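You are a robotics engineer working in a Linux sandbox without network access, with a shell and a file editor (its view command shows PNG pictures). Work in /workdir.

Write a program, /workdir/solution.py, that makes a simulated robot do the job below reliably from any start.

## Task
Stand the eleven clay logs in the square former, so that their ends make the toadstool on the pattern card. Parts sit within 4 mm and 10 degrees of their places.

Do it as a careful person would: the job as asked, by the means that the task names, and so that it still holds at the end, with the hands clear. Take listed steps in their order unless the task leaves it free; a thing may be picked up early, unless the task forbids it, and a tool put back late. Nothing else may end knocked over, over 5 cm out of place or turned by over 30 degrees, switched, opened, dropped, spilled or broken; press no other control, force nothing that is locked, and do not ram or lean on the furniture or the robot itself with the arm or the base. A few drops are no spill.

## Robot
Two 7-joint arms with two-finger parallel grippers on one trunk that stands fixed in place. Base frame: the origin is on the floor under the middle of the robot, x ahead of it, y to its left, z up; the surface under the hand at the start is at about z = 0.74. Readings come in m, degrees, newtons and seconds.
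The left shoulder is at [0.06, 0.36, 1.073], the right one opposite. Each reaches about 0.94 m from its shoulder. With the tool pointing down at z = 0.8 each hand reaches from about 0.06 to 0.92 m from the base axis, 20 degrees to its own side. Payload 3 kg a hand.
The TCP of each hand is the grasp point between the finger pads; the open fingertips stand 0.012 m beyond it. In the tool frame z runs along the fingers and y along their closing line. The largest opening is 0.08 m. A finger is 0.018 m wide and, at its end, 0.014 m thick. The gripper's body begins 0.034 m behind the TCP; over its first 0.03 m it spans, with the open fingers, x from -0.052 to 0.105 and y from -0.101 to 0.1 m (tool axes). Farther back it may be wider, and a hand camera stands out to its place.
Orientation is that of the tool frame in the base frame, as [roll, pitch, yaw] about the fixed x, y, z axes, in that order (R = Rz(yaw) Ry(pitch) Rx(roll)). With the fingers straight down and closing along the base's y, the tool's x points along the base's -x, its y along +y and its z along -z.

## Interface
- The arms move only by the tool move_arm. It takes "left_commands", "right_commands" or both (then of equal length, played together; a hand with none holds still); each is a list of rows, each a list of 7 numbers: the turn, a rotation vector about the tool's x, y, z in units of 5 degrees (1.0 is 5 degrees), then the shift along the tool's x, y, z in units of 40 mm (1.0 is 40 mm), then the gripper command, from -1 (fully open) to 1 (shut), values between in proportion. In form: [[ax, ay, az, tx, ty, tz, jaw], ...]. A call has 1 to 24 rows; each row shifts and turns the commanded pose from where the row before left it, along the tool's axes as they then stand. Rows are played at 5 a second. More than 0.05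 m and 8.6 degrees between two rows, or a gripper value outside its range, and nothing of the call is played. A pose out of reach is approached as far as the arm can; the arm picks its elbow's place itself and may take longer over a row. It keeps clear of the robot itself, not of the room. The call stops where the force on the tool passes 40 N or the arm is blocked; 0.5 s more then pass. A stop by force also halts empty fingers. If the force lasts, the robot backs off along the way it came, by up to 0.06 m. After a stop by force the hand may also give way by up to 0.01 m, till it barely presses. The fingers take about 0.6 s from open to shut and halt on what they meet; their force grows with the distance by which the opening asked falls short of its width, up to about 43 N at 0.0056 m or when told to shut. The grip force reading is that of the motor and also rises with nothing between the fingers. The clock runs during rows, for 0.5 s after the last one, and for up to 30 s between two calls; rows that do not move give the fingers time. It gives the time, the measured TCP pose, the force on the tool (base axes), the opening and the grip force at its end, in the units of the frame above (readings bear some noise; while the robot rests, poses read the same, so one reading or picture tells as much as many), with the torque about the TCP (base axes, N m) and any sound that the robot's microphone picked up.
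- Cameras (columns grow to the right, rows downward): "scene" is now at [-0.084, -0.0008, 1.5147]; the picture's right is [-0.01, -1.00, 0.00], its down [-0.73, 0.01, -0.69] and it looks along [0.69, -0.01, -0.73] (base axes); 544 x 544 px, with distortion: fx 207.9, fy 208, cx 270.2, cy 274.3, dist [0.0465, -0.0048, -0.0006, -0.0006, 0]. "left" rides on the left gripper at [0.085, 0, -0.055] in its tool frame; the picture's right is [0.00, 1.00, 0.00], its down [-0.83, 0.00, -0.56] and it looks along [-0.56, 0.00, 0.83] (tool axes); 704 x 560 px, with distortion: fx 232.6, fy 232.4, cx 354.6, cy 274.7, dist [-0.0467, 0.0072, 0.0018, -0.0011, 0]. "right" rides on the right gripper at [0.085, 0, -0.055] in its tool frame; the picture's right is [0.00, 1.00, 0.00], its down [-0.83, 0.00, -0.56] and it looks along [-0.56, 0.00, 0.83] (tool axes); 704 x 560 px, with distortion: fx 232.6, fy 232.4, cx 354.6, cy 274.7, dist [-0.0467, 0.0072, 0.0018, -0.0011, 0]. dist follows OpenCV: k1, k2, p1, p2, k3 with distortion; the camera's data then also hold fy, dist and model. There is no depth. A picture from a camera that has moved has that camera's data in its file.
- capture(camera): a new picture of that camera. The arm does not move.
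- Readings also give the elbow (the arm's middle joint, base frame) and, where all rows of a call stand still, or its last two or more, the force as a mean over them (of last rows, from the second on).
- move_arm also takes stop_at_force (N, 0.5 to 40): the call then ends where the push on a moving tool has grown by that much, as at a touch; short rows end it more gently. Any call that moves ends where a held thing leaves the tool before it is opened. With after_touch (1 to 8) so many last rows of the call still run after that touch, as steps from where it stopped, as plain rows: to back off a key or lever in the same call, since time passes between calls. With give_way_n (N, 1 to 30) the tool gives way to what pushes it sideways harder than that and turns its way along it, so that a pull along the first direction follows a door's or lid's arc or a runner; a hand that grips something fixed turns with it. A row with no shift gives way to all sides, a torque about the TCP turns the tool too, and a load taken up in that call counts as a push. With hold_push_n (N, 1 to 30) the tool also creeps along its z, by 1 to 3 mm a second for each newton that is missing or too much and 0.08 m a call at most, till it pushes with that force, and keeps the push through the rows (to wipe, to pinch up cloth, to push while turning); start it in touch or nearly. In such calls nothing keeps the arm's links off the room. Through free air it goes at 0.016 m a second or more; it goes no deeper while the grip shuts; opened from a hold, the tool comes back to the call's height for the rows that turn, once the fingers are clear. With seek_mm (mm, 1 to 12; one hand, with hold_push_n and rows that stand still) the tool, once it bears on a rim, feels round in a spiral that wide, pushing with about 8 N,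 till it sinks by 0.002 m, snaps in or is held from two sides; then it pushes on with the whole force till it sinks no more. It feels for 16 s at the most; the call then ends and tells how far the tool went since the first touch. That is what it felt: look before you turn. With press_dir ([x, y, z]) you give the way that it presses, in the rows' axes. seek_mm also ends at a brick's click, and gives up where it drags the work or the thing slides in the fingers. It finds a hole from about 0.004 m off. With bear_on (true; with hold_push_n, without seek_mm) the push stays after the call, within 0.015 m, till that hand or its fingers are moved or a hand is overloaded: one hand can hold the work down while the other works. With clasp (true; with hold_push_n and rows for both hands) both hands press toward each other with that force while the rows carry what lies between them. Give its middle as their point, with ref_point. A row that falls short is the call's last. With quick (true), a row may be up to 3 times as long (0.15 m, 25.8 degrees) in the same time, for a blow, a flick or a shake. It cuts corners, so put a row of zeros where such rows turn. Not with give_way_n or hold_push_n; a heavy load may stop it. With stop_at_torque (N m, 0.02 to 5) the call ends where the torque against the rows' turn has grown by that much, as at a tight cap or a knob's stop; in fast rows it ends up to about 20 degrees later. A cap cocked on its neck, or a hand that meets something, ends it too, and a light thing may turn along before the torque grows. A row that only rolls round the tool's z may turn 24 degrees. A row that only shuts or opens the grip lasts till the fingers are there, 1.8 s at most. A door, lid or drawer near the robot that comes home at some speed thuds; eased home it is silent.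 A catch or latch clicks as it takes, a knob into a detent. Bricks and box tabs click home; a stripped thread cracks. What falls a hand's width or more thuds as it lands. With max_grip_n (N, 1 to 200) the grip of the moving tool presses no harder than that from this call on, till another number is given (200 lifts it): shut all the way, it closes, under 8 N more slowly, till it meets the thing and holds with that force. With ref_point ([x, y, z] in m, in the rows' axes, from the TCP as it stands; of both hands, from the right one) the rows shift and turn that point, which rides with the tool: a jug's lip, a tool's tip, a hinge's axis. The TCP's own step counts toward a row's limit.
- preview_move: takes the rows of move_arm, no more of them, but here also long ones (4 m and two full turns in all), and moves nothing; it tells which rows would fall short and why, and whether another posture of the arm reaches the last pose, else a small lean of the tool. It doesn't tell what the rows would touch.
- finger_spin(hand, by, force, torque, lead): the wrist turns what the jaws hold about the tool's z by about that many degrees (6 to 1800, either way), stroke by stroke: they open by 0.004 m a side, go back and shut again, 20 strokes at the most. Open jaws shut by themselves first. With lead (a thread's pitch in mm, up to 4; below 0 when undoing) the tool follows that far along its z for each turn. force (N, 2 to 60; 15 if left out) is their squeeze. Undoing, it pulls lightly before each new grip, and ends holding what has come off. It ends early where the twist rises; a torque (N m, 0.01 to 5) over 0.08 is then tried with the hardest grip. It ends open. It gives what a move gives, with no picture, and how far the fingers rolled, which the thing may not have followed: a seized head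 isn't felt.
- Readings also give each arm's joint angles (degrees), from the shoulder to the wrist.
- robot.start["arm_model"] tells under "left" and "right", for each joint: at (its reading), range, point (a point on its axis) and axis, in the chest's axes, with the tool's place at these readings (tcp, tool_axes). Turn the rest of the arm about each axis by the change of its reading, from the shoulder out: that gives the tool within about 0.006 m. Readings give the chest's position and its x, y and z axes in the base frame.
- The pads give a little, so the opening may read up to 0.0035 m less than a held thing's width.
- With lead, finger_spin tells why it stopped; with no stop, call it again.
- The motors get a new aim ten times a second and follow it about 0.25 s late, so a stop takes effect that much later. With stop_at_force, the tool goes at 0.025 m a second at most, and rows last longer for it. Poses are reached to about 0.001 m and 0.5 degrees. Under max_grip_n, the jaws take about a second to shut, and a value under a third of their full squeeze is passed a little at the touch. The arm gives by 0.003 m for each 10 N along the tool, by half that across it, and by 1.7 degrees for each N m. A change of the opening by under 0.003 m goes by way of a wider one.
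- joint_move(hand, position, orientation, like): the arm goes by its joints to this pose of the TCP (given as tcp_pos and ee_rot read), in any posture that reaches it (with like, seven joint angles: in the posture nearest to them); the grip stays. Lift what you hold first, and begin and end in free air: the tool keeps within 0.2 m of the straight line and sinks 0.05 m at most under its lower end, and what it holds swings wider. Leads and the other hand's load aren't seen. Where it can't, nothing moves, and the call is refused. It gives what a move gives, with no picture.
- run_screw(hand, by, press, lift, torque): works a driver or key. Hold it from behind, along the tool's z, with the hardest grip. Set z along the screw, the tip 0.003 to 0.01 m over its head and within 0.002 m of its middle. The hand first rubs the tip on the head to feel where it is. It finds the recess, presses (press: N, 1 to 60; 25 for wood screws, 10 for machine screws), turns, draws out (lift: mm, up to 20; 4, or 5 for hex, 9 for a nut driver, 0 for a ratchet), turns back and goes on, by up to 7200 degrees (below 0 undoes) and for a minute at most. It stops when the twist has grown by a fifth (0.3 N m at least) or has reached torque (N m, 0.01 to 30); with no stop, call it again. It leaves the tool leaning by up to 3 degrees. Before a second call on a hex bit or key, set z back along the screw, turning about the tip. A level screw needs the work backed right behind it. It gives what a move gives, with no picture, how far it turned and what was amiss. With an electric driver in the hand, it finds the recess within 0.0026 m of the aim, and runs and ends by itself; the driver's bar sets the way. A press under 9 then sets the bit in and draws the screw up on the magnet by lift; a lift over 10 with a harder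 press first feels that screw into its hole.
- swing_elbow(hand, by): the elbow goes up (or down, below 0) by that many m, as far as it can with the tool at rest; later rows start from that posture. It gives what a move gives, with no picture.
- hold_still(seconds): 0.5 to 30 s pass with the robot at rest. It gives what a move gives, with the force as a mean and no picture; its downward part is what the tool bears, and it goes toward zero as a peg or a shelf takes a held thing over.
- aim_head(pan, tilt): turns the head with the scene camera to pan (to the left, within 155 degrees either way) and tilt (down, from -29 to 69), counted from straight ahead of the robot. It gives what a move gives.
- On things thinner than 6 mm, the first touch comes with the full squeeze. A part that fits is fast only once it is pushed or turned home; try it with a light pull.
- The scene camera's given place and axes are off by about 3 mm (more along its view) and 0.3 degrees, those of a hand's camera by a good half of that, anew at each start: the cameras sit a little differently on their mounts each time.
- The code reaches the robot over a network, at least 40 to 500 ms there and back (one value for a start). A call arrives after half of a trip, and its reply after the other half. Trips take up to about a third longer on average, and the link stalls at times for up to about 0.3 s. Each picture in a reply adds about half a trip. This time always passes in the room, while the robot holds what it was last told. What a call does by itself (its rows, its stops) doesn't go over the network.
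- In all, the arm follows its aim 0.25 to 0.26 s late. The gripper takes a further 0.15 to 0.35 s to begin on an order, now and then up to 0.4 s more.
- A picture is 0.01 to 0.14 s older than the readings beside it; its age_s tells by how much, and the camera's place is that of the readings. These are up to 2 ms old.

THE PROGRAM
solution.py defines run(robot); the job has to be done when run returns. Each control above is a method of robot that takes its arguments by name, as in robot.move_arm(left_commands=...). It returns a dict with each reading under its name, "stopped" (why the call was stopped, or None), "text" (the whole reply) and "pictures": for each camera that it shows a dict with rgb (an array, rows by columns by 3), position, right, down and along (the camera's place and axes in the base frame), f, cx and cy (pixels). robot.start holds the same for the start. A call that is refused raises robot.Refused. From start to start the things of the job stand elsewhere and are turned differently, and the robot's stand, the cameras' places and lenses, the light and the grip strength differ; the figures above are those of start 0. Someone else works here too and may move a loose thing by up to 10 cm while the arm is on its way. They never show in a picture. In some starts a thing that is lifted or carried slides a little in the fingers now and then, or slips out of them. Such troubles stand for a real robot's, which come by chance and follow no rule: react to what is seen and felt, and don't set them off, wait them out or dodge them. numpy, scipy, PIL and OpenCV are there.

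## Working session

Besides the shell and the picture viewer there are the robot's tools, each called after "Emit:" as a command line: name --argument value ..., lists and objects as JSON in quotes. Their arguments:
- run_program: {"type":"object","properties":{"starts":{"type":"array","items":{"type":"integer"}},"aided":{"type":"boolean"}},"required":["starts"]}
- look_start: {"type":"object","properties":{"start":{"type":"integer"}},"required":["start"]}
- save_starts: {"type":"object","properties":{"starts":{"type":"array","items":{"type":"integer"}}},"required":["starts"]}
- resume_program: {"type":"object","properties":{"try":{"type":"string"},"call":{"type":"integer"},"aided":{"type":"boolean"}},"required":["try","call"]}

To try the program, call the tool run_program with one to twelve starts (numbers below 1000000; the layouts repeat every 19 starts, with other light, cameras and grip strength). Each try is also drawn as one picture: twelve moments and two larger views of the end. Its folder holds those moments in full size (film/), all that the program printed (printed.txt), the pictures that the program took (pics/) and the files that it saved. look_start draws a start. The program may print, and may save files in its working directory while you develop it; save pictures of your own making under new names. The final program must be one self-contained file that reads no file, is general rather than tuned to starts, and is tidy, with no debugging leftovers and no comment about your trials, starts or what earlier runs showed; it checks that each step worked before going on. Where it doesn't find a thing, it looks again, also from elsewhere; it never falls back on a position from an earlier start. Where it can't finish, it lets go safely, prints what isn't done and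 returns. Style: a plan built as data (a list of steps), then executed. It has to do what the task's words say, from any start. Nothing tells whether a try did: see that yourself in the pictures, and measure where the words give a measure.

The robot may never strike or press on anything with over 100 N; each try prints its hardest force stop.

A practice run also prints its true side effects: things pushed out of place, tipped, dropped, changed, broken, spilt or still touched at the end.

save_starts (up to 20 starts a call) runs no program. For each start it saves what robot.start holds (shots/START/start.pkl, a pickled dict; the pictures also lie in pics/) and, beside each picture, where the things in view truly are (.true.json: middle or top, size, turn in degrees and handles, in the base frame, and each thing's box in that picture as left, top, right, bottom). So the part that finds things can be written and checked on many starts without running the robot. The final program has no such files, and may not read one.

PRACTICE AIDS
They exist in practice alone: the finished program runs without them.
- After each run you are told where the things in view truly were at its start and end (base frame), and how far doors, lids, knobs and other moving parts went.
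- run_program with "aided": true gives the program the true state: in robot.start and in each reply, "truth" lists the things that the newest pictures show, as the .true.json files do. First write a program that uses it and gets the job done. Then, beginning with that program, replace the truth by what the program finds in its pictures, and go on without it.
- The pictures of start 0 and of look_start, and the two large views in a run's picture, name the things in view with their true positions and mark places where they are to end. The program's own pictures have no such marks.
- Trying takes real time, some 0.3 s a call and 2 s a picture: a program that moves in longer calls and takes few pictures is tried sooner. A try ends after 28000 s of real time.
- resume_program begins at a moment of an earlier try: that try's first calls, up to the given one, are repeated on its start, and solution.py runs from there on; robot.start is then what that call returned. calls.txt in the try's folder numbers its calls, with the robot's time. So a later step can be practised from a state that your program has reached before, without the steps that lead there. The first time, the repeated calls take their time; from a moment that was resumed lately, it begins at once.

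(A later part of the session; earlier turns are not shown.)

```bash
cd /workdir && ls && wc -l src/*.py && cat src/80_work.py
```

```text
dev
pics
runs
shots
solution.py
src
start0
v
   79 src/10_head.py
  287 src/20_geom.py
  188 src/30_view.py
   66 src/35_fit.py
  220 src/40_find.py
  119 src/50_arm.py
  276 src/60_plan.py
  308 src/70_job.py
  415 src/80_work.py
 1958 total


# ---------------------------------------------------------------- handling the logs

SQUEEZE = 20
UPRIGHT = np.eye(4)


def alike(one, other):
    return one.arm is other.arm and not apart(one.tool, other.tool, 6 * MM, 10 * DEG)


class Job(Bench):
    def __init__(self, robot):
        super().__init__(robot)
        self.holds = {name: for_arms(upright_holds(shape), self.arms) for name, shape in SHAPES.items()}
        self.turning = cache(lambda name: Turning(SHAPES[name], self.arms))
        self.tried = {name: [] for name in SHAPES}
        self.entries, self.pushes = Counter(), Counter()
        self.shift = None
        self.approved = False

    # Choosing

    def room_to_pick(self, name):
        return self.room(without=name if stands(self.logs[name]) else None)

    def costs(self, name, pose, room):
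        """What each hold costs on the log at this pose. One that has been tried on it before costs more."""
        return cache(lambda hold: cost_at(hold, pose, room)[0] + 0.7 * sum(alike(hold, other) for other in self.tried[name]) ** 2)

    def picking(self, name):
        return self.costs(name, self.logs[name].pose, self.room_to_pick(name))

    def placing(self, name):
        cost = self.costs(name, self.home(name, height=FLOOR + 8 * MM), Room(self.furniture, [self.former]))
        return lambda hold: cost(hold) + 15 * (not hold.firm)

    def route(self, name):
        """The cost of the best way for a standing log into the former, its hold there, and whether that can pick it too."""
        holds, picking, placing = [(hold.cost, hold) for hold in self.holds[name]], self.picking(name), self.placing(name)
        placed, hold = cheapest(holds, placing)
        relayed = RELAY_COST + cheapest(holds, picking)[0] + placed
        cost, direct = cheapest(holds, lambda hold: picking(hold) + placing(hold), relayed)
        return (cost, direct, True) if cost < relayed else (relayed, hold, False)

    def choose_facing(self):
        """The former is square, so the picture may face any of its sides: take the one that suits the arms."""
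        start, options = self.former.pose, []
        for yaw in angles(360, 90):
            self.former.pose = start @ flat_pose(0, 0, 0, yaw)
            cost = sum(min(self.route(name)[0], 60) for name, log in self.logs.items() if stands(log))
            options.append((cost - 3 * self.former.pose[0, 1], self.former.pose))
        self.former.pose, self.facing_chosen = cheapest(options)[1], True

    def shifts(self, name, then=()):
        """The moves on the table that can be made with the log as it stands or lies, each with its cost."""
        log = self.logs[name]
        if stands(log):
            return [(hold.cost, Shift(hold, UPRIGHT, UPRIGHT, then)) for hold in self.holds[name]]
        return [*self.turning(name).shifts(log.pose), *rough_shifts(log, self.former, self.arms)]

    def blockers(self, name):
        """The few logs that keep the hand from a good hold on this one."""
        def blocking(shift):
            return [other for other, room in rooms.items() if cost_at(shift.hold, log.pose, room)[0] == math.inf]

        def cost(shift):
            alone = cost_at(shift.hold, log.pose, bare)[0]
            return alone + RELAY_COST * len(blocking(shift)) if alone < math.inf else alone

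        log = self.logs[name]
        bare = Room(self.furniture, [self.former] + [log] * (not stands(log)))
        rooms = {other: Room(self.furniture[:0], [thing]) for other, thing in self.logs.items() if other != name}
        shift = cheapest(self.shifts(name), cost)[1]
        return blocking(shift) if shift else [other for other in self.in_former() if other != name and self.over_former(log)]

    def free_spot(self, shift, start, room, away=(0, 0)):
        """A free place on the table where the hold can put the log down and a following one can take it up."""
        def way(spot):
            step, rotation = np.linalg.norm(difference(start, spot @ shift.put), axis=1)
            return shift.hold.arm.strain(spot @ shift.put @ shift.hold.tool) + 5 * step + 0.2 * rotation

        def use(spot):
            onward = cheapest([(hold.cost, hold) for hold in shift.then], lambda hold: cost_at(hold, spot @ shift.rest, room)[0])
            return (onward[0] if shift.then else 0) + cost_at(shift.hold, spot @ shift.put, room)[0]

        places = itertools.product(np.arange(0.46, 0.73, 0.025), self.card.pose[1, 3] + np.arange(-0.18, 0.19, 0.03))
        spots = [flat_pose(*place, TABLE, yaw) for place in places
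                 if np.linalg.norm(room.points[:, :2] - place, axis=1).min() > 0.06 and math.dist(place, away) > 0.16
                 for yaw in angles(360, 30)]
        return cheapest(((way(spot), spot) for spot in spots), use)[1]

    def entry(self, shape, gap):
        """The least offset from its place at which a log passes the logs in the former by this gap."""
        skins = [apply(self.logs[name].pose, SHAPES[name].skin) for name in self.in_former()]
        points = np.vstack([np.zeros(3), *skins])
        offsets = [level(angle)[:2] * radius * MM for radius in range(17) for angle in angles(360, 15)]
        return min(offsets, key=lambda offset: 0.1 * np.linalg.norm(offset)
                   - min(shape.gaps(self.home(shape.name, offset), points).min(), gap))

    # Taking and letting go

    def pick(self, name, shift):
        hold, arm, log = shift.hold, shift.hold.arm, self.logs[name]
        tool, self.approved = log.pose @ hold.tool, False
        self.use(arm)
        arm.asked_opening = cost_at(hold, log.pose, self.room_to_pick(name))[1]
        hover = max(25 * MM, TABLE + LOG_TOPS + 8 * MM - tool[2, 3] + hand_depth(-tool[2, :3], arm.asked_opening))
        self.tried[name].append(hold)
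        self.travel(arm, raised(tool, hover))
        self.review([arm.look()], closely=name)
        if self.lost:
            raise Trouble(f"the {next(iter(self.lost))} log is not as it was")
        log = self.logs[name]
        tool = log.pose @ hold.tool
        if self.room_to_pick(name).clearance(arm, tool, arm.asked_opening) < 0.5 * MM:
            raise Trouble(f"the fingers have no room at the {name} log")
        if arm.move(raised(tool, hover - 13 * MM), tool, stop_at_force=5):
            arm.settle(tool, 1 * MM, stop_at_force=5)
        if apart(arm.pose, tool, 3 * MM, 3 * DEG):
            self.back_off(arm, name, f"the fingers met something at the {name} log")
        miss = difference(hold.tool, inverse(log.pose) @ arm.pose)[0] @ hold.tool[:3, :3]
        opening = arm.asked_opening
        arm.set_opening(0, max_grip_n=SQUEEZE)
        if not max(hold.width - 3.2 * MM if hold.firm else hold.width / 2, NOTHING) < arm.opening < hold.width + 2.5 * MM:
            arm.set_opening(opening)
            self.back_off(arm, name, f"the {name} log is not as wide in the fingers as it should be")
        del self.logs[name]
        self.hemmed_in.discard(name)
        self.pushes[name] = 0
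        self.held = Thing(log.shape, shifted(inverse(hold.tool), -miss * (1, 0, 1)), held=True)
        self.holder, self.shift = arm, shift

    def back_off(self, arm, name, why):
        arm.move(raised(arm.aim, 40 * MM))
        self.forget(name)
        raise Trouble(why)

    def let_go(self, resting):
        """Open the fingers a little, lift the hand off the log, and see how it stands."""
        arm, name = self.holder, self.held.shape.name
        arm.set_opening(arm.opening + 7 * MM)
        self.logs[name], self.held = Thing(SHAPES[name], resting), None
        if self.shift.hold not in self.holds[name]:
            arm.move(raised(arm.aim, 50 * MM))
            return self.forget(name)
        arm.move(raised(arm.aim, 20 * MM), rest=0)
        arm.asked_opening = MAX_OPENING
        arm.move(raised(arm.aim, 15 * MM), rest=4)
        return self.review([arm.look()], closely=name)

    def put_down(self, spot):
        arm, put = self.holder, spot @ self.shift.put
        self.travel(arm, raised(put, LOG_TOPS) @ inverse(self.held.pose))
        self.check_held(arm.look())
        tool = put @ inverse(self.held.pose)
        if self.move(arm, raised(tool, 4 * MM), stop_at_force=4):
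            self.move(arm, raised(tool, -3 * MM), step=1 * MM, stop_at_force=2)
        elif arm.pose[2, 3] > tool[2, 3] + 10 * MM:
            self.furniture = np.vstack([self.furniture, spot[:3, 3]])
            raise Trouble("something is in the way on the table")
        self.let_go(spot @ self.shift.rest)

    def put_aside(self):
        spot = self.free_spot(self.shift, self.holder.pose @ self.held.pose, self.room())
        if spot is None:
            raise Trouble("there is no free place on the table")
        self.put_down(spot)

    def let_down(self):
        """The last resort: lower the log where the hand is, and let go when it touches."""
        arm = self.holder
        self.move(arm, raised(arm.aim, TABLE - arm.aim[2, 3]), stop_at_force=4)
        self.let_go(arm.pose @ self.held.pose)

    def move_on_table(self, name, then=(), away=(0, 0)):
        """Take a log and put it down in a free place, a step nearer to standing. Tells whether there was a way."""
        log, picking, room, shifts = self.logs[name], self.picking(name), self.room(without=name), self.shifts(name, then)
        for _ in range(12):
            shift = cheapest(shifts, lambda shift: picking(shift.hold))[1]
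            if not shift:
                break
            hold, spot = shift.hold, self.free_spot(shift, log.pose, room, away)
            if spot is not None:
                take, put = log.pose @ hold.tool, spot @ shift.put @ hold.tool
                self.use(hold.arm)
                if hold.arm.can_follow(free_way(hold.arm, hold.arm.aim, take, room) + free_way(hold.arm, take, put, room)):
                    self.pick(name, shift)
                    self.put_down(spot)
                    return True
            shifts = [(cost, other) for cost, other in shifts if not alike(other.hold, hold)]
        return False

    # With shut fingertips

    def poise(self, name, arm, pose):
        self.pushes[name] += 1
        self.use(arm)
        arm.asked_opening, self.approved = 0, False
        self.travel(arm, pose)

    def draw(self, name, hold, goal):
        """Press on the top of a log and draw it along to the goal."""
        arm, log = hold.arm, self.logs[name]
        tool, end = log.pose @ hold.tool, goal @ hold.tool
        self.poise(name, arm, raised(tool, 15 * MM))
        arm.move(raised(tool, end[2, 3] - tool[2, 3] - 4 * MM), step=1.5 * MM, stop_at_force=10)
        arm.move(shifted(arm.aim, (end - tool)[:3, 3] * (1, 1, 0)), step=1.5 * MM, hold_push_n=6)
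        arm.move(raised(arm.aim, RIM))
        log.pose = goal
        self.forget(name)

    def draw_lying(self, name, goal):
        """Tells whether there was a way."""
        log, room = self.logs[name], self.room(without=name)
        hold = cheapest(touches(log, self.arms), lambda hold: cost_along(hold, np.linspace(log.pose, goal, 8), room))[1]
        if hold:
            self.draw(name, hold, goal)
        return bool(hold)

    def draw_out(self, name):
        """Draw a lying log along to where a hold has room for it. Tells whether there was a way."""
        def leeway(pose):
            return min(log.shape.gaps(pose, room.points).min(), FORMER.gaps(self.former.pose, apply(pose, log.shape.skin)).min())

        def cost(pose):
            return cheapest(shifts, lambda shift: cost_at(shift.hold, pose, room)[0])[0] + 50 * pose[0, 3]

        log, room, shifts, goals = self.logs[name], self.room(without=name), self.shifts(name), []
        least = min(leeway(log.pose), 0) - 1 * MM
        for angle in yaw_of(self.former.pose) + angles(360, 30):
            track = (shifted(log.pose, level(angle) * along * MM) for along in range(3, 91, 3))
            track = list(itertools.takewhile(lambda pose: leeway(pose) > least, track))
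            goals += [(cost(goal), goal) for goal in track[3:-1:10] + track[-1:]]
        return any(self.draw_lying(name, goal) for cost, goal in sorted(goals, key=lambda pair: pair[0]) if cost < math.inf)

    def tip_up(self, name):
        """Shove a log that lies alone in the former against a wall, and raise its other end till it stands.

        If it leans or leaves no room for that, or did not rise twice, draw it along instead. Tells whether there was a way.
        """
        log, room = self.logs[name], self.room(without=name)
        axis, again = log.pose[:3, 2], self.pushes[name] % 3 == 2
        to_foot = min((level(yaw_of(self.former.pose) + side) for side in angles(360, 90)), key=lambda way: way @ axis)
        shove = cheapest((30 * (way @ axis > 0) + cost_along(hold, poses, room), (hold.arm, way, *poses))
                         for way in (to_foot, -to_foot) for hold, poses in shoves(log, self.former, way, self.arms))[1]
        if not shove or abs(axis[2]) > 0.1 or again:
            spot = self.former.pose[:3, 3] + to_foot * (19 * MM if (axis[2] > -0.1) != again else -19 * MM)
            return self.draw_lying(name, shifted(log.pose, (spot - middle_of(log)) * (1, 1, 0)))
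        arm, way, start, end = shove
        first, last = -way * (LOG_HEIGHT - 2.5 * MM), UP * (LOG_HEIGHT - 2 * MM) - way * (top_of(log)[2] - TABLE - FLOOR - 8 * MM)
        self.poise(name, arm, raised(start, RIM))
        if arm.move(start, step=2 * MM, stop_at_force=5):
            arm.move(end, step=1.5 * MM, stop_at_force=5)
            arc = [shifted(arm.aim, way * LOG_HEIGHT + first * math.cos(angle) + last * math.sin(angle)) for angle in angles(91, 15)]
            arm.move(*arc, step=1.5 * MM, stop_at_force=18)
        arm.move(raised(arm.aim, RIM))
        self.forget(name)
        return True

    def make_room(self, name):
        """Push about a log that no hold reaches, or move away one that is in the way. Tells whether there was a way."""
        log, push = self.logs[name], self.tip_up if self.in_former() == [name] else self.draw_out
        return (not stands(log) and self.pushes[name] < 9 and push(name)
                or any(self.move_on_table(other, away=log.pose[:2, 3]) for other in self.blockers(name)))

    # In the former

    def set_in(self):
        """Lower the held log past its neighbours' tops well clear of them, slide it inward, and lower it past the rim."""
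        arm, shape, name = self.holder, self.held.shape, self.held.shape.name
        setbacks = min(self.entries[name], 2)
        self.entries[name] += 1
        entry = self.entry(shape, (5 + setbacks) * MM)
        corners, wall = shape.outline + shape.home, INNER - (1.2 + 0.3 * setbacks) * MM
        off_walls = (wall - corners.max(0)).clip(max=0) - (wall + corners.min(0)).clip(max=0)

        def tool(offset, height):
            return self.home(name, offset, height) @ inverse(self.held.pose)

        def look():
            view = arm.look()
            straight = self.check_held(view)
            self.check_former([view])
            if self.held.score < FOUND or (not straight and setbacks < 2):
                raise Trouble(f"the {name} log has moved in the fingers")

        def lower(what, *poses, **options):
            if not self.move(arm, *poses, stop_at_force=3, **options):
                for other in self.in_former()[-1:]:
                    self.forget(other)
                raise Trouble(f"the {name} log met {what}")

        self.travel(arm, tool(entry, LOG_TOPS + 8 * MM))
        look()
        lower("something above the rim", tool(entry, LOG_TOPS + 3 * MM), tool(entry, RIM + 4 * MM),
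              tool(off_walls, RIM + 4 * MM), step=3 * MM, rest=3)
        look()
        lower("the rim", tool(off_walls, RIM + 3 * MM))
        arm.settle(tool(off_walls, RIM + 3 * MM), 0.7 * MM, stop_at_force=3)
        lower("the rim", tool(off_walls, RIM - 4 * MM), step=1.2 * MM, rest=0)
        room = self.room()
        height = next((height for height in np.arange(FLOOR - 0.5 * MM, RIM - 8 * MM, 0.5 * MM)
                       if all(room.clearance(arm, tool((0, 0), height), arm.opening + gap) > 1 * MM for gap in (0, 7 * MM))),
                      RIM - 8 * MM)
        seat = tool((0, 0), height)
        self.move(arm, tool((0, 0), RIM - 8 * MM), seat, step=2 * MM, stop_at_force=3)
        if arm.pose[2, 3] > seat[2, 3] + 2.5 * MM:
            self.move(arm, seat, step=1.5 * MM, stop_at_force=8)
        self.let_go(self.home(name))
        if not self.near_home(name, 2.5 * MM, 6 * DEG) or self.logs[name].score < 0.75:
            self.forget(name)

    def press_home(self, name):
        pose, room = raised(self.logs[name].pose, 10 * MM), self.room()
        holds = [(hold.cost, replace(hold, tool=raised(hold.tool, GRIP_DEPTH), width=0)) for hold in self.holds[name]]
        hold = cheapest(holds, lambda hold: cost_at(hold, pose, room)[0])[1]
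        if not hold:
            raise Trouble(f"no hand reaches the top of the {name} log")
        self.draw(name, hold, self.home(name))

    # The steps of the plan

    def free_strays(self):
        strays = sorted(self.strays(), key=lambda name: -middle_of(self.logs[name])[2])
        if self.near_home(strays[0], RIM - FLOOR - 4 * MM, 12 * DEG) and self.pushes[strays[0]] < 2:
            self.press_home(strays[0])
        elif not any(map(self.move_on_table, strays)) and not any(map(self.make_room, strays)):
            raise Trouble(f"no grip reaches the {strays[0]} log")

    def advance(self, name):
        """Put the log into the former if one hold can do it, or else make the next move on the way there."""
        _, hold, direct = self.route(name) if stands(self.logs[name]) else (0, None, False)
        if direct:
            self.pick(name, Shift(hold, UPRIGHT, UPRIGHT, [hold]))
            self.set_in()
        elif stands(self.logs[name]) and not hold:
            raise Trouble(f"no hand reaches the place of the {name} log")
        elif not self.move_on_table(name, [hold] if hold else []):
            self.hemmed_in.add(name)
            raise Trouble(f"the {name} log is hemmed in")

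    def inspect(self):
        """Measure the whole picture from several sides, and press home a log that is out by much."""
        self.look_at(self.former.pose[:2, 3])
        if self.lost or self.strays():
            return
        worst = max(SHAPES, key=lambda name: np.linalg.norm(difference(self.home(name), self.logs[name].pose)[0]))
        if not self.near_home(worst, 3.4 * MM, math.inf) and self.pushes[worst] < 2:
            return self.press_home(worst)
        off = [name for name in SHAPES if not self.near_home(name, 4 * MM, 10 * DEG)]
        if off:
            raise Trouble("out of place: " + ", ".join(off))
        self.approved = True

    def withdraw(self):
        for arm in [self.busy] if self.busy else self.arms:
            self.open_unless_holding(arm)
            self.park(arm)
        self.busy = None


# ---------------------------------------------------------------- the plan

# From the middle outward, so that each log has an open side to come in from.
ORDER = ["brown", "large red", "cream", "small red", "medium red", "small blue", "large blue",
         "dark green", "light green", "yellow", "curved blue"]


@dataclass(frozen=True)
class Step:
    aim: str
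    done: Callable
    act: Callable
    tries: int


def make_plan(job):
    return [
        Step("have no log in the fingers", lambda: not job.held, job.put_aside, 4),
        Step("find the card and the former", lambda: job.former is not None, job.survey, 4),
        Step("know where every log is", lambda: not job.lost, job.find_lost, 3),
        Step("choose the side that the picture faces", lambda: job.facing_chosen, job.choose_facing, 1),
        Step("have no log astray in the former or hemmed in", lambda: not job.strays(), job.free_strays, 4),
        *(Step(f"stand the {name} log in its place", partial(job.in_cell, name), partial(job.advance, name), 9) for name in ORDER),
        Step("check the finished picture", lambda: job.approved, job.inspect, 2),
        Step("take the hands clear", lambda: job.busy is None, job.withdraw, 3),
    ]


def execute(plan, refused, most_acts=150):
    """Work on the first step that is not done, so that what gets undone is done again, till a step has failed too often."""
    failures = Counter()
    for _ in range(most_acts):
        step = next((step for step in plan if not step.done()), None)
        if step is None or failures[step] == step.tries:
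            break
        try:
            step.act()
        except (Trouble, refused) as trouble:
            failures[step] += 1
            print(f"Trying to {step.aim}: {trouble}.")
        if step.done():
            failures[step] = 0


def run(robot):
    job = Job(robot)
    plan = make_plan(job)
    execute(plan, robot.Refused)
    for step in (plan[0], replace(plan[0], act=job.let_down), plan[-1]):
        execute([step], robot.Refused)
    undone = [step.aim for step in plan if not step.done()]
    print("Not done: " + "; ".join(undone) + "." if undone else "The toadstool stands in the former.")
```

```bash
cd /workdir && cat src/50_arm.py && cat dev/build.sh dev/drop.sh
```

```text
# ---------------------------------------------------------------- the arms

WRIST_BACK, WRIST_ASIDE, WRIST_RADIUS, FOREARM_KINK = 0.207, 0.088, 0.065, 12 * DEG
ELBOW_UP = [0, 10, 0, 120, 0, 50, 0]


def tool_pose(position, heading=0.0, pitch=0.0):
    """Fingers down. At heading 0 the camera is on the robot's side and looks ahead; pitch swings the fingers ahead."""
    return pose_of(turn(UP * heading) @ np.diag([-1.0, 1.0, -1.0]) @ turn((0, -pitch, 0)), position)


class Arm:
    def __init__(self, robot, hand):
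        self.robot, self.hand, self.side = robot, hand, 1 if hand == "left" else -1
        model = robot.start["arm_model"][hand]
        self.shoulder, elbow, wrist = np.array(model["point"])[[0, 3, 4]] + robot.start["chest position"]
        self.upper, self.fore = np.linalg.norm(elbow - self.shoulder), np.linalg.norm(wrist - elbow)
        self.bend_range, self.roll_range = np.radians(model["range"][5:])
        self.read(robot.start)
        self.aim, self.asked_opening = self.pose, MAX_OPENING
        self.mount = Mount(inverse(self.pose) @ camera_pose(robot.start["pictures"][hand]))

    def read(self, reply):
        def value(name):
            return reply[f"{self.hand}_{name}"]
        self.pose = pose_of(Rotation.from_euler("xyz", value("ee_rot"), degrees=True).as_matrix(), value("tcp_pos"))
        self.opening, self.stopped = value("grip_width"), reply["stopped"]
        self.twist = np.abs(value("joint angles")[:5:2]).max() * DEG

    def wrist(self, pose):
        """Where the wrist's joint is when the tool has this pose."""
        towards = (self.shoulder - pose[:3, 3]) @ pose[:3, :3] * (1, 1, 0)
        return apply(pose, unit(towards) * WRIST_ASIDE - UP * WRIST_BACK)

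    def strain(self, pose):
        """How awkward the pose is for this arm: 0 if easy, infinite if out of reach."""
        x, y, z = (pose[:3, 3] - self.shoulder) @ pose[:3, :3] - (0, 0, WRIST_BACK)
        aside = math.hypot(x, y) - WRIST_ASIDE
        span, longest = math.hypot(aside, z), self.upper + self.fore
        roll = abs(wrap(-self.side * math.atan2(y, -x) - self.roll_range.mean())) - np.ptp(self.roll_range) / 2
        across = -self.side * pose[1, 3]
        if not 0.25 < span < longest - 5 * MM or roll > 8 * DEG or across > 0.25:
            return math.inf
        fold = math.acos((self.fore ** 2 + span ** 2 - self.upper ** 2) / (2 * self.fore * span))
        if math.atan2(aside, z) - fold - FOREARM_KINK < self.bend_range[0] + 6 * DEG:
            return math.inf
        return max(span - longest + 0.035, 0) / 0.015 + max(roll + 20 * DEG, 0) / (12 * DEG) + max(across, 0) / 0.15

    def heading(self, pose):
        """The hand's heading, counted so that turning from one to another never passes the wrist's stop."""
        x, y, _ = pose[:3, 3] - WRIST_BACK * pose[:3, 2] - self.shoulder
        middle = math.atan2(y, x) + self.side * self.roll_range.mean()
        return middle + wrap(math.atan2(-pose[0, 1], pose[1, 1]) - middle)

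    def course(self, start, poses, step, sweep=8 * DEG):
        """Poses one row apart, along straight lines from the start through the given ones."""
        course = [start]
        for end in poses:
            start = course[-1]
            swing = self.heading(end) - self.heading(start)
            swing = wrap(swing) if abs(wrap(swing)) < 15 * DEG else swing
            shift, tip = difference(start, pose_of(turn(-UP * swing) @ end[:3, :3], end[:3, 3]))
            count = math.ceil(max(np.linalg.norm(shift) / step, (abs(swing) + np.linalg.norm(tip)) / sweep) - 1e-6)
            course += [pose_of(turn(UP * swing * share) @ turn(tip * share) @ start[:3, :3], start[:3, 3] + shift * share)
                       for share in np.arange(1, count + 1) / max(count, 1)]
        return course

    def rows(self, course):
        jaw = np.clip(1 - 2 * self.asked_opening / MAX_OPENING, -1, 1)
        steps = (difference(np.eye(4), inverse(a) @ b) for a, b in zip(course, course[1:]))
        return [[float(value) for value in (*(rotation / (5 * DEG)), *(shift / (40 * MM)), jaw)] for shift, rotation in steps]

    def play(self, course, **options):
        rows = self.rows(course)
        for first in range(0, len(rows), 24):
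            self.read(self.robot.move_arm(**{f"{self.hand}_commands": rows[first:first + 24]}, **options))
            if self.stopped:
                break

    def can_follow(self, poses):
        rows = self.rows(self.course(self.aim, poses, math.inf, 50 * DEG))[:24]
        try:
            return "fall short" not in self.robot.preview_move(**{f"{self.hand}_commands": rows})["text"]
        except self.robot.Refused:
            return True

    def move(self, *poses, step=40 * MM, rest=1, **options):
        """Go through the poses, then rest for so many rows. Tells whether the last pose was reached."""
        goal = poses[-1]
        self.play(self.course(self.aim, poses, step) + [goal] * rest, **options)
        if not self.stopped and apart(self.pose, goal, 6 * MM, 3 * DEG):
            self.play([goal] * 6)
        reached = not self.stopped and not apart(self.pose, goal, 6 * MM, 3 * DEG)
        # A part of what is left over is the joints' lag, which the next move takes up; the rest is drift.
        drift = 1 if not reached else 0.5 if "stop_at_force" in options else 0.25
        self.aim = nudged(goal, drift * np.concatenate(difference(goal, self.pose)))
        return reached

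    def settle(self, pose, within, **options):
        """Take up the little by which the joints fall short of the pose."""
        return all(self.move(pose, **options) for _ in range(2) if apart(self.pose, pose, within, 0.8 * DEG))

    def untwist(self):
        """Bring the elbow back on top with the tool where it is, so that the rolling joints are far from their stops."""
        orientation = Rotation.from_matrix(self.aim[:3, :3]).as_euler("xyz", degrees=True)
        with suppress(self.robot.Refused):
            self.read(self.robot.joint_move(hand=self.hand, position=self.aim[:3, 3].tolist(),
                                            orientation=orientation.tolist(), like=ELBOW_UP))
            self.aim = self.pose

    def set_opening(self, opening, **options):
        self.asked_opening = min(opening, MAX_OPENING)
        self.play([self.aim] * 2, **options)

    def look(self):
        picture = self.robot.capture(camera=self.hand)["pictures"][self.hand]
        return View(picture, self.pose, self.mount, self.opening)
#!/bin/bash
cd /workdir; cat src/*.py > dev/lib.py
if [ -n "$1" ]; then cat dev/lib.py $1 > solution.py; else cp dev/lib.py solution.py; fi
#!/bin/bash
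# usage: drop.sh PLACE_ONLY N_DROPS SHARES [SKIP]
cd /workdir; cat dev/t_log.py dev/t_drop.py > /tmp/t.py
echo "PLACE_ONLY,N_DROPS,SHARES,SKIP=$1,$2,$3,${4:-0}" >> /tmp/t.py
[ "$1" -lt 11 ] && echo "Job.inspect=lambda job: setattr(job,'approved',True)" >> /tmp/t.py
dev/build.sh /tmp/t.py
```

```bash
cd /workdir && cat src/60_plan.py
```

```text
# ---------------------------------------------------------------- choosing grips and ways

GRIP_DEPTH = 7 * MM
LOG_TOPS = FLOOR + LOG_HEIGHT
CARRY = TABLE + LOG_TOPS + LOG_HEIGHT + FINGERTIP + 6 * MM
PITCHES = np.radians([0, -7, 7, -14, 14, -22, 22, -30, 30, -38, -45])
RELAY_COST = 9


def hand_boxes(opening):
    """The hand as boxes in the tool frame: their middles and their half sizes."""
    half = opening / MM / 2
    fingers = np.array([[(-9, half, -4), (9, half + 15, 12)], [(-10, half + 3, -14), (10, half + 23, -4)],
                        [(-11, half + 6, -34), (11, half + 31, -14)]])
    body = [[(-35, -102, -110), (35, 102, -34)], [(-53, -30, -110), (60, 30, -34)], [(60, -30, -110), (100, 30, -52)],
            [(60, -30, -110), (107, 30, -60)], [(-70, -70, -300), (70, 70, -110)]]
    boxes = np.concatenate([fingers, fingers * (1, -1, 1), body]) * MM
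    return boxes.mean(1), np.ptp(boxes, axis=1) / 2


def hand_depth(downs, opening):
    """How far the hand reaches beyond its grasp point in each of these directions of the tool frame."""
    middles, halves = hand_boxes(opening)
    return (downs @ middles.T + np.abs(downs) @ halves.T).max(-1)


def furniture(card, block):
    """Points on the tall things: the card with its stand, the pin block with its pins, and the card behind that."""
    across, up = np.meshgrid(np.linspace(-0.5, 0.5, 36) * CARD_WIDTH, np.linspace(0, CARD_LENGTH, 26))
    face = on_card(across.ravel(), up.ravel())
    sides = face[np.abs(face[:, 1]) > CARD_WIDTH / 2 - 1 * MM]
    stand = np.vstack([face] + [sides + (back, 0, 0) for back in np.arange(0.015, 0.19, 0.015)])
    clouds = [apply(card.pose, stand)]
    if block:
        pins = stacked(band(square(1) * (0.056, 0.008), -1 * MM, 1, 8 * MM), *np.linspace(0, PIN_HEIGHT, 11))
        aside = np.sign(block.pose[1, 3] - card.pose[1, 3]) * (CARD_WIDTH / 2 - 0.07)
        clouds += [apply(block.pose, np.vstack([BLOCK.skin, pins])), face + (card.pose[0, 3], block.pose[1, 3] + aside, TABLE)]
    return np.vstack(clouds)


class Room:
    """What a hand has to keep clear of, as points, each with a berth of its own."""

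    def __init__(self, fixed, things):
        self.points = np.vstack([fixed] + [apply(thing.pose, thing.shape.skin) for thing in things])
        self.berths = np.where(np.arange(len(self.points)) < len(fixed), 5 * MM, 0)

    def clearance(self, arm, pose, opening):
        middles, halves = hand_boxes(opening)
        points = apply(inverse(pose), self.points)
        near = (np.abs(points[:, :2]) < 0.125).all(1) & (points[:, 2] < 0.03)
        gaps = (np.abs(points[near, None] - middles) - halves).max(2).min(1) - self.berths[near]
        wrist = arm.wrist(pose)
        at_wrist = min(np.linalg.norm(self.points - wrist, axis=1).min(), wrist[2] - TABLE) - WRIST_RADIUS
        return min(gaps.min(initial=1), at_wrist, pose[2, 3] - hand_depth(-pose[2, :3], opening) - TABLE + 3 * MM)


@dataclass(eq=False)
class Hold:
    """A way for an arm to hold a log: the tool's pose in the log's frame, and the width between the pads."""
    tool: np.ndarray
    width: float
    cost: float
    firm: bool = False
    arm: Arm = None


@dataclass(eq=False)
class Shift:
    """A move on the table: the hold, the way the log is put down, the way it comes to rest, and the holds for then."""
    hold: Hold
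    put: np.ndarray
    rest: np.ndarray
    then: list


def for_arms(holds, arms):
    return [replace(hold, arm=arm) for hold in holds for arm in arms]


def pinch(outline, angle, low, high):
    """What pads that close along this angle take of an outline, between two distances to the left of its origin.

    Gives the middle along the closing line, the width, and the angle of friction that the grip needs.
    """
    ring = np.linspace(outline, np.roll(outline, -1, 0), 150).reshape(-1, 2)
    along, left = (ring @ turn(UP * angle)[:2, :2]).T
    inside, wider = (np.abs(left - (low + high) / 2) < (high - low) / 2 + extra for extra in (0, 1.5 * MM))
    if not inside.any():
        return 0.0, 0.0, math.inf
    ends = np.array([along[inside].min(), along[inside].max()])
    slope = np.abs(ends - (along[wider].min(), along[wider].max())).max() / (1.5 * MM)
    one, other = (left[inside & (np.abs(along - end) < 0.15 * MM)] for end in ends)
    return ends.mean(), np.ptp(ends), math.atan(slope) + math.atan2(np.abs(one[:, None] - other).min(), np.ptp(ends))


def upright_holds(shape):
    """Holds from above on a standing log: the flat grips, and less sure ones that only friction keeps."""
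    def at(angle, left):
        return pinch(shape.outline, angle, left - PAD_HALF, left + PAD_HALF)

    grips = [(angle * DEG, (np.array(point) * MM - shape.home) @ level((angle + 90) * DEG)[:2], rank * 1.5, True)
             for rank, (angle, *point) in enumerate(GRIPS[shape.name])]
    for angle in angles(180, 12):
        cost, left = min((at(angle, left)[2] / (5 * DEG) + abs(left) / (6 * MM), left) for left in np.arange(-15, 16, 3) * MM)
        if cost < 4.5:
            grips.append((angle, left, 4 + cost, False))
    holds = []
    for angle, left, cost, firm in grips:
        middle, width, _ = at(angle, left)
        tip = turn(UP * angle) @ (middle, left, LOG_HEIGHT - GRIP_DEPTH)
        for heading, pitch in itertools.product((angle - 90 * DEG, angle + 90 * DEG), PITCHES):
            centring = firm * level(heading) * math.sin(pitch) * 10 * MM  # a leaning pad touches with its lower corner
            holds.append(Hold(tool_pose(tip + centring, heading, pitch) @ pose_of(position=-UP * FINGERTIP), width,
                              cost + abs(pitch) / (8 * DEG), firm))
    return holds


def both_ways(pad, closing, fingers, width, cost):
    """The two holds that have the middle of their pads here, with the camera on either side."""
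    return [Hold(pose_of(np.c_[np.cross(axis, fingers), axis, fingers], pad - fingers * (FINGERTIP - PAD_END)), width, cost)
            for axis in (closing, -closing)]


def holds_across(shape):
    """Holds from the side, near an end of the log and with the hand leaning towards that end."""
    holds = []
    for angle in np.r_[angles(360, 15), facings(shape.outline) + math.pi / 2]:
        closing, inward = level(angle), level(angle + math.pi / 2)
        depths = shape.outline @ inward[:2]
        for depth in np.arange(depths.max() - 2 * MM, depths.min() + 6 * MM, -2.5 * MM):
            middle, width, friction = pinch(shape.outline, angle, depth - 23 * MM, depth - 3 * MM)
            for lean, end in itertools.product(np.radians([0, 16, 32, 38, 45, 52, 58]), (1, -1)) if friction < 28 * DEG else ():
                pad = (closing * middle + inward * (depth - PAD_END * (math.cos(lean) + math.sin(lean)))
                       + UP * (LOG_HEIGHT / 2 + end * (LOG_HEIGHT / 2 - GRIP_DEPTH)))
                holds += both_ways(pad, closing, inward * math.cos(lean) - UP * end * math.sin(lean), width,
                                   (friction / (8 * DEG)) ** 2 + (depths.max() - depth) / (8 * MM))
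    return holds


def holds_by_ends(shape):
    holds, face = [], band(shape.outline, 0.5 * MM, 1, 1.5 * MM)
    for angle, back, left in itertools.product(angles(360, 10), np.array([0, 3, 6, 9, 12]) * MM, np.array([-6, 0, 6]) * MM):
        covered = (np.abs(face @ turn(UP * angle)[:2, :2] - (-back, left)) < PAD_HALF).all(1).sum()
        if covered > 12:
            holds += both_ways(turn(UP * angle) @ (-back, left, LOG_HEIGHT / 2), UP, level(angle), LOG_HEIGHT, 40 / covered)
    return holds


class Turning:
    """How to stand up a log that has fallen over, by putting it down turned and taking it anew."""

    def __init__(self, shape, arms):
        self.shape, self.arms, self.holds = shape, arms, holds_across(shape) + holds_by_ends(shape)
        poses, ends, falls = map(np.array, zip(*shape.rests))
        self.efforts = self.effort(poses)
        to_go = np.where(np.arange(len(poses)) == 0, 0, math.inf)
        for _ in range(5):
            ahead = self.efforts + falls / (4 * MM) + np.max([np.roll(to_go[ends], by) for by in (-1, 0, 1)], axis=0)
            ahead[:, 0] = self.efforts[:, 0]
            self.best_put, self.onward = ahead.argmin(1), ahead.min(1) + [hold.cost for hold in self.holds]
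            to_go[1:] = RELAY_COST + (self.efforts[:, 1:] + self.onward[:, None]).min(0)

    def effort(self, poses):
        """For each hold and each pose of the log over a floor at height 0: how hard it is to have the hand there."""
        rows = []
        for hold in self.holds:
            tools = poses[:, 2] @ hold.tool
            clear = tools[:, 3] - hand_depth(-tools[:, :3], hold.width + 14 * MM) > 1.5 * MM
            lean = np.arccos(-tools[:, 2].clip(-1, 1))
            rows.append(np.where(clear & (lean < 62 * DEG), 2 * (lean / (45 * DEG)) ** 2 + 8 * np.abs(tools[:, 1]), math.inf))
        return np.array(rows)

    def shifts(self, pose):
        """The moves that can be made with the log at this pose, each with its cost up to the standing log."""
        costs, followers = self.effort(raised(pose, -TABLE)[None])[:, 0] + self.onward, cache(self.followers)
        for index in np.flatnonzero(costs < math.inf):
            put, end, _ = self.shape.rests[self.best_put[index]]
            for hold in for_arms([self.holds[index]], self.arms):
                yield costs[index], Shift(hold, put, self.shape.rests[end][0], followers(end))

    def followers(self, rest):
        costs = self.efforts[:, rest] + self.onward
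        best = np.argsort(costs)[:6] if rest else []
        return for_arms([replace(self.holds[index], cost=costs[index] - costs.min()) for index in best], self.arms)


def rough_shifts(log, former, arms):
    """Moves with a hold from above at any heading, in which the log turns as it likes: they only get it out of a corner."""
    put = log.shape.set_down(log.pose[:3, :3])
    for heading, pitch, depth in itertools.product(angles(360, 15), PITCHES[::2], (GRIP_DEPTH, 2 * GRIP_DEPTH)):
        tip = inverse(log.pose) @ tool_pose(top_of(log) - UP * depth, heading, pitch)
        along, across, beyond = apply(inverse(tip), log.shape.skin).T
        tool, width = tip @ pose_of(position=(0, (across.min() + across.max()) / 2, -FINGERTIP)), np.ptp(across)
        met = across[(np.abs(along) < PAD_HALF) & (beyond < -MM)]
        walls = apply(inverse(log.pose @ tool) @ former.pose, FORMER.skin)
        walls = (np.abs(walls) < (PAD_HALF, width / 2 + 7 * MM, FINGERTIP)).all(1)
        if len(met) and np.ptp(met) > np.ptp(across[np.abs(along) < PAD_HALF]) - 2 * MM and not walls.any():
            for hold in for_arms([Hold(tool, width, 0)], arms):
                yield 80 + abs(pitch) / (8 * DEG) - depth / (2 * MM), Shift(hold, put, put, [])


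def touches(log, arms):
    """Ways to put the lowest edge of shut fingertips on the top of a lying log, each with its cost."""
    for heading, pitch in itertools.product(angles(360, 15), PITCHES):
        tool = tool_pose(top_of(log), heading, pitch) @ pose_of(position=(-np.sign(pitch) * PAD_HALF, 0, -FINGERTIP))
        for hold in for_arms([Hold(inverse(log.pose) @ tool, 0, 0)], arms):
            yield abs(pitch) / (8 * DEG), hold


def shoves(log, former, way, arms):
    """Ways for shut fingertips on the former's floor to shove a lying log this way, against the wall: hold, start and end."""
    wall = former.pose[:3, 3] + way * INNER + UP * (FLOOR + 2 * MM + FINGERTIP)
    aside = np.cross(way, UP)
    wall += aside * ((middle_of(log) - wall) @ aside).clip(-12 * MM, 12 * MM)
    skin = apply(log.pose, log.shape.skin) - wall
    reach = (skin[np.abs(skin @ aside) < 16 * MM] @ -way).max(initial=LOG_HEIGHT)
    for heading, arm in itertools.product(math.atan2(way[1], way[0]) + angles(360, 180), arms):
        yield Hold(np.eye(4), 0, 0, arm=arm), [tool_pose(wall - way * (PAD_HALF + back), heading)
                                               for back in (reach + 2.5 * MM, LOG_HEIGHT - 6 * MM)]


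def cost_at(hold, log_pose, room):
    """What it costs to use the hold on a log at this pose, and the opening that the fingers have room for there."""
    tool = log_pose @ hold.tool
    strain = max(hold.arm.strain(raised(tool, by)) for by in (0, 70 * MM))
    if strain < math.inf:
        for cost, gap, margin in ((0, 7 * MM, 4 * MM), (0.7, 4 * MM, 2.5 * MM), (2.5, 2.5 * MM, 1.2 * MM)):
            opening = min(hold.width + 2 * gap, MAX_OPENING)
            if room.clearance(hold.arm, tool, opening) > margin:
                return strain + cost, opening
    return math.inf, 0.0


def cost_along(hold, log_poses, room):
    return max(cost_at(hold, pose, room)[0] for pose in log_poses)


def free_way(arm, start, goal, room, load=None):
    """Poses that lead to the goal: up, across and down, by a detour towards the robot where that is needed."""
    def over(pose, height, pull):
        inward = unit(np.array([0.4, 0.12 * arm.side, pose[2, 3]]) - pose[:3, 3])
        return shifted(raised(pose, max(height - pose[2, 3], 0)), inward * pull)

    def clearance(pose):
        return min(room.clearance(arm, pose, arm.asked_opening),
                   load.shape.gaps(pose @ load.pose, room.points).min() - 5 * MM if load else math.inf)

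    def risk(way):
        return sum((arm.strain(pose) == math.inf) + 100 * max(3 * MM - clearance(pose), 0) / MM
                   for pose in arm.course(way[0], way[1:-1], 25 * MM)[1:-1])

    detours = ((CARRY, 0), (CARRY, 0.04), (CARRY, 0.09), (CARRY + 0.04, 0.09), (CARRY + 0.09, 0.16))
    return cheapest(((0.1 * rank, [over(start, CARRY, 0), over(start, *detour), over(goal, *detour), over(goal, CARRY, 0), goal])
                     for rank, detour in enumerate(detours)), risk)[1]


def viewpoints(arm, point, room):
    """Up to four poses from which the hand's camera sees the point closely: a steep one, and others from well apart."""
    sight = apply(arm.mount.pose, UP * 0.16)
    poses = [tool_pose(point, heading, pitch) @ pose_of(position=-sight)
             for pitch in np.radians([-30, -15, 0]) for heading in angles(360, 20)]
    poses = [pose for pose in poses if arm.strain(pose) < 1.5 and room.clearance(arm, pose, MAX_OPENING) > 10 * MM]
    eyes, chosen = np.array([apply(pose, arm.mount.pose[:3, 3]) for pose in poses]), [0][:len(poses)]
    while len(chosen) < min(len(poses), 4):
        chosen.append(np.linalg.norm(eyes[:, None] - eyes[chosen], axis=2).min(1).argmax())
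    return sorted((poses[index] for index in chosen), key=arm.heading)


def overheads(arm, point, room):
    """Up to three poses, turned well apart, that have the hand's camera at this point."""
    poses = [tool_pose(point, heading) @ pose_of(position=-arm.mount.pose[:3, 3]) for heading in angles(360, 20)]
    poses = [pose for pose in poses if arm.strain(pose) < 1.5 and room.clearance(arm, pose, MAX_OPENING) > 5 * MM]
    return sorted(poses, key=arm.heading)[::max(len(poses) // 3, 1)][:3]
```

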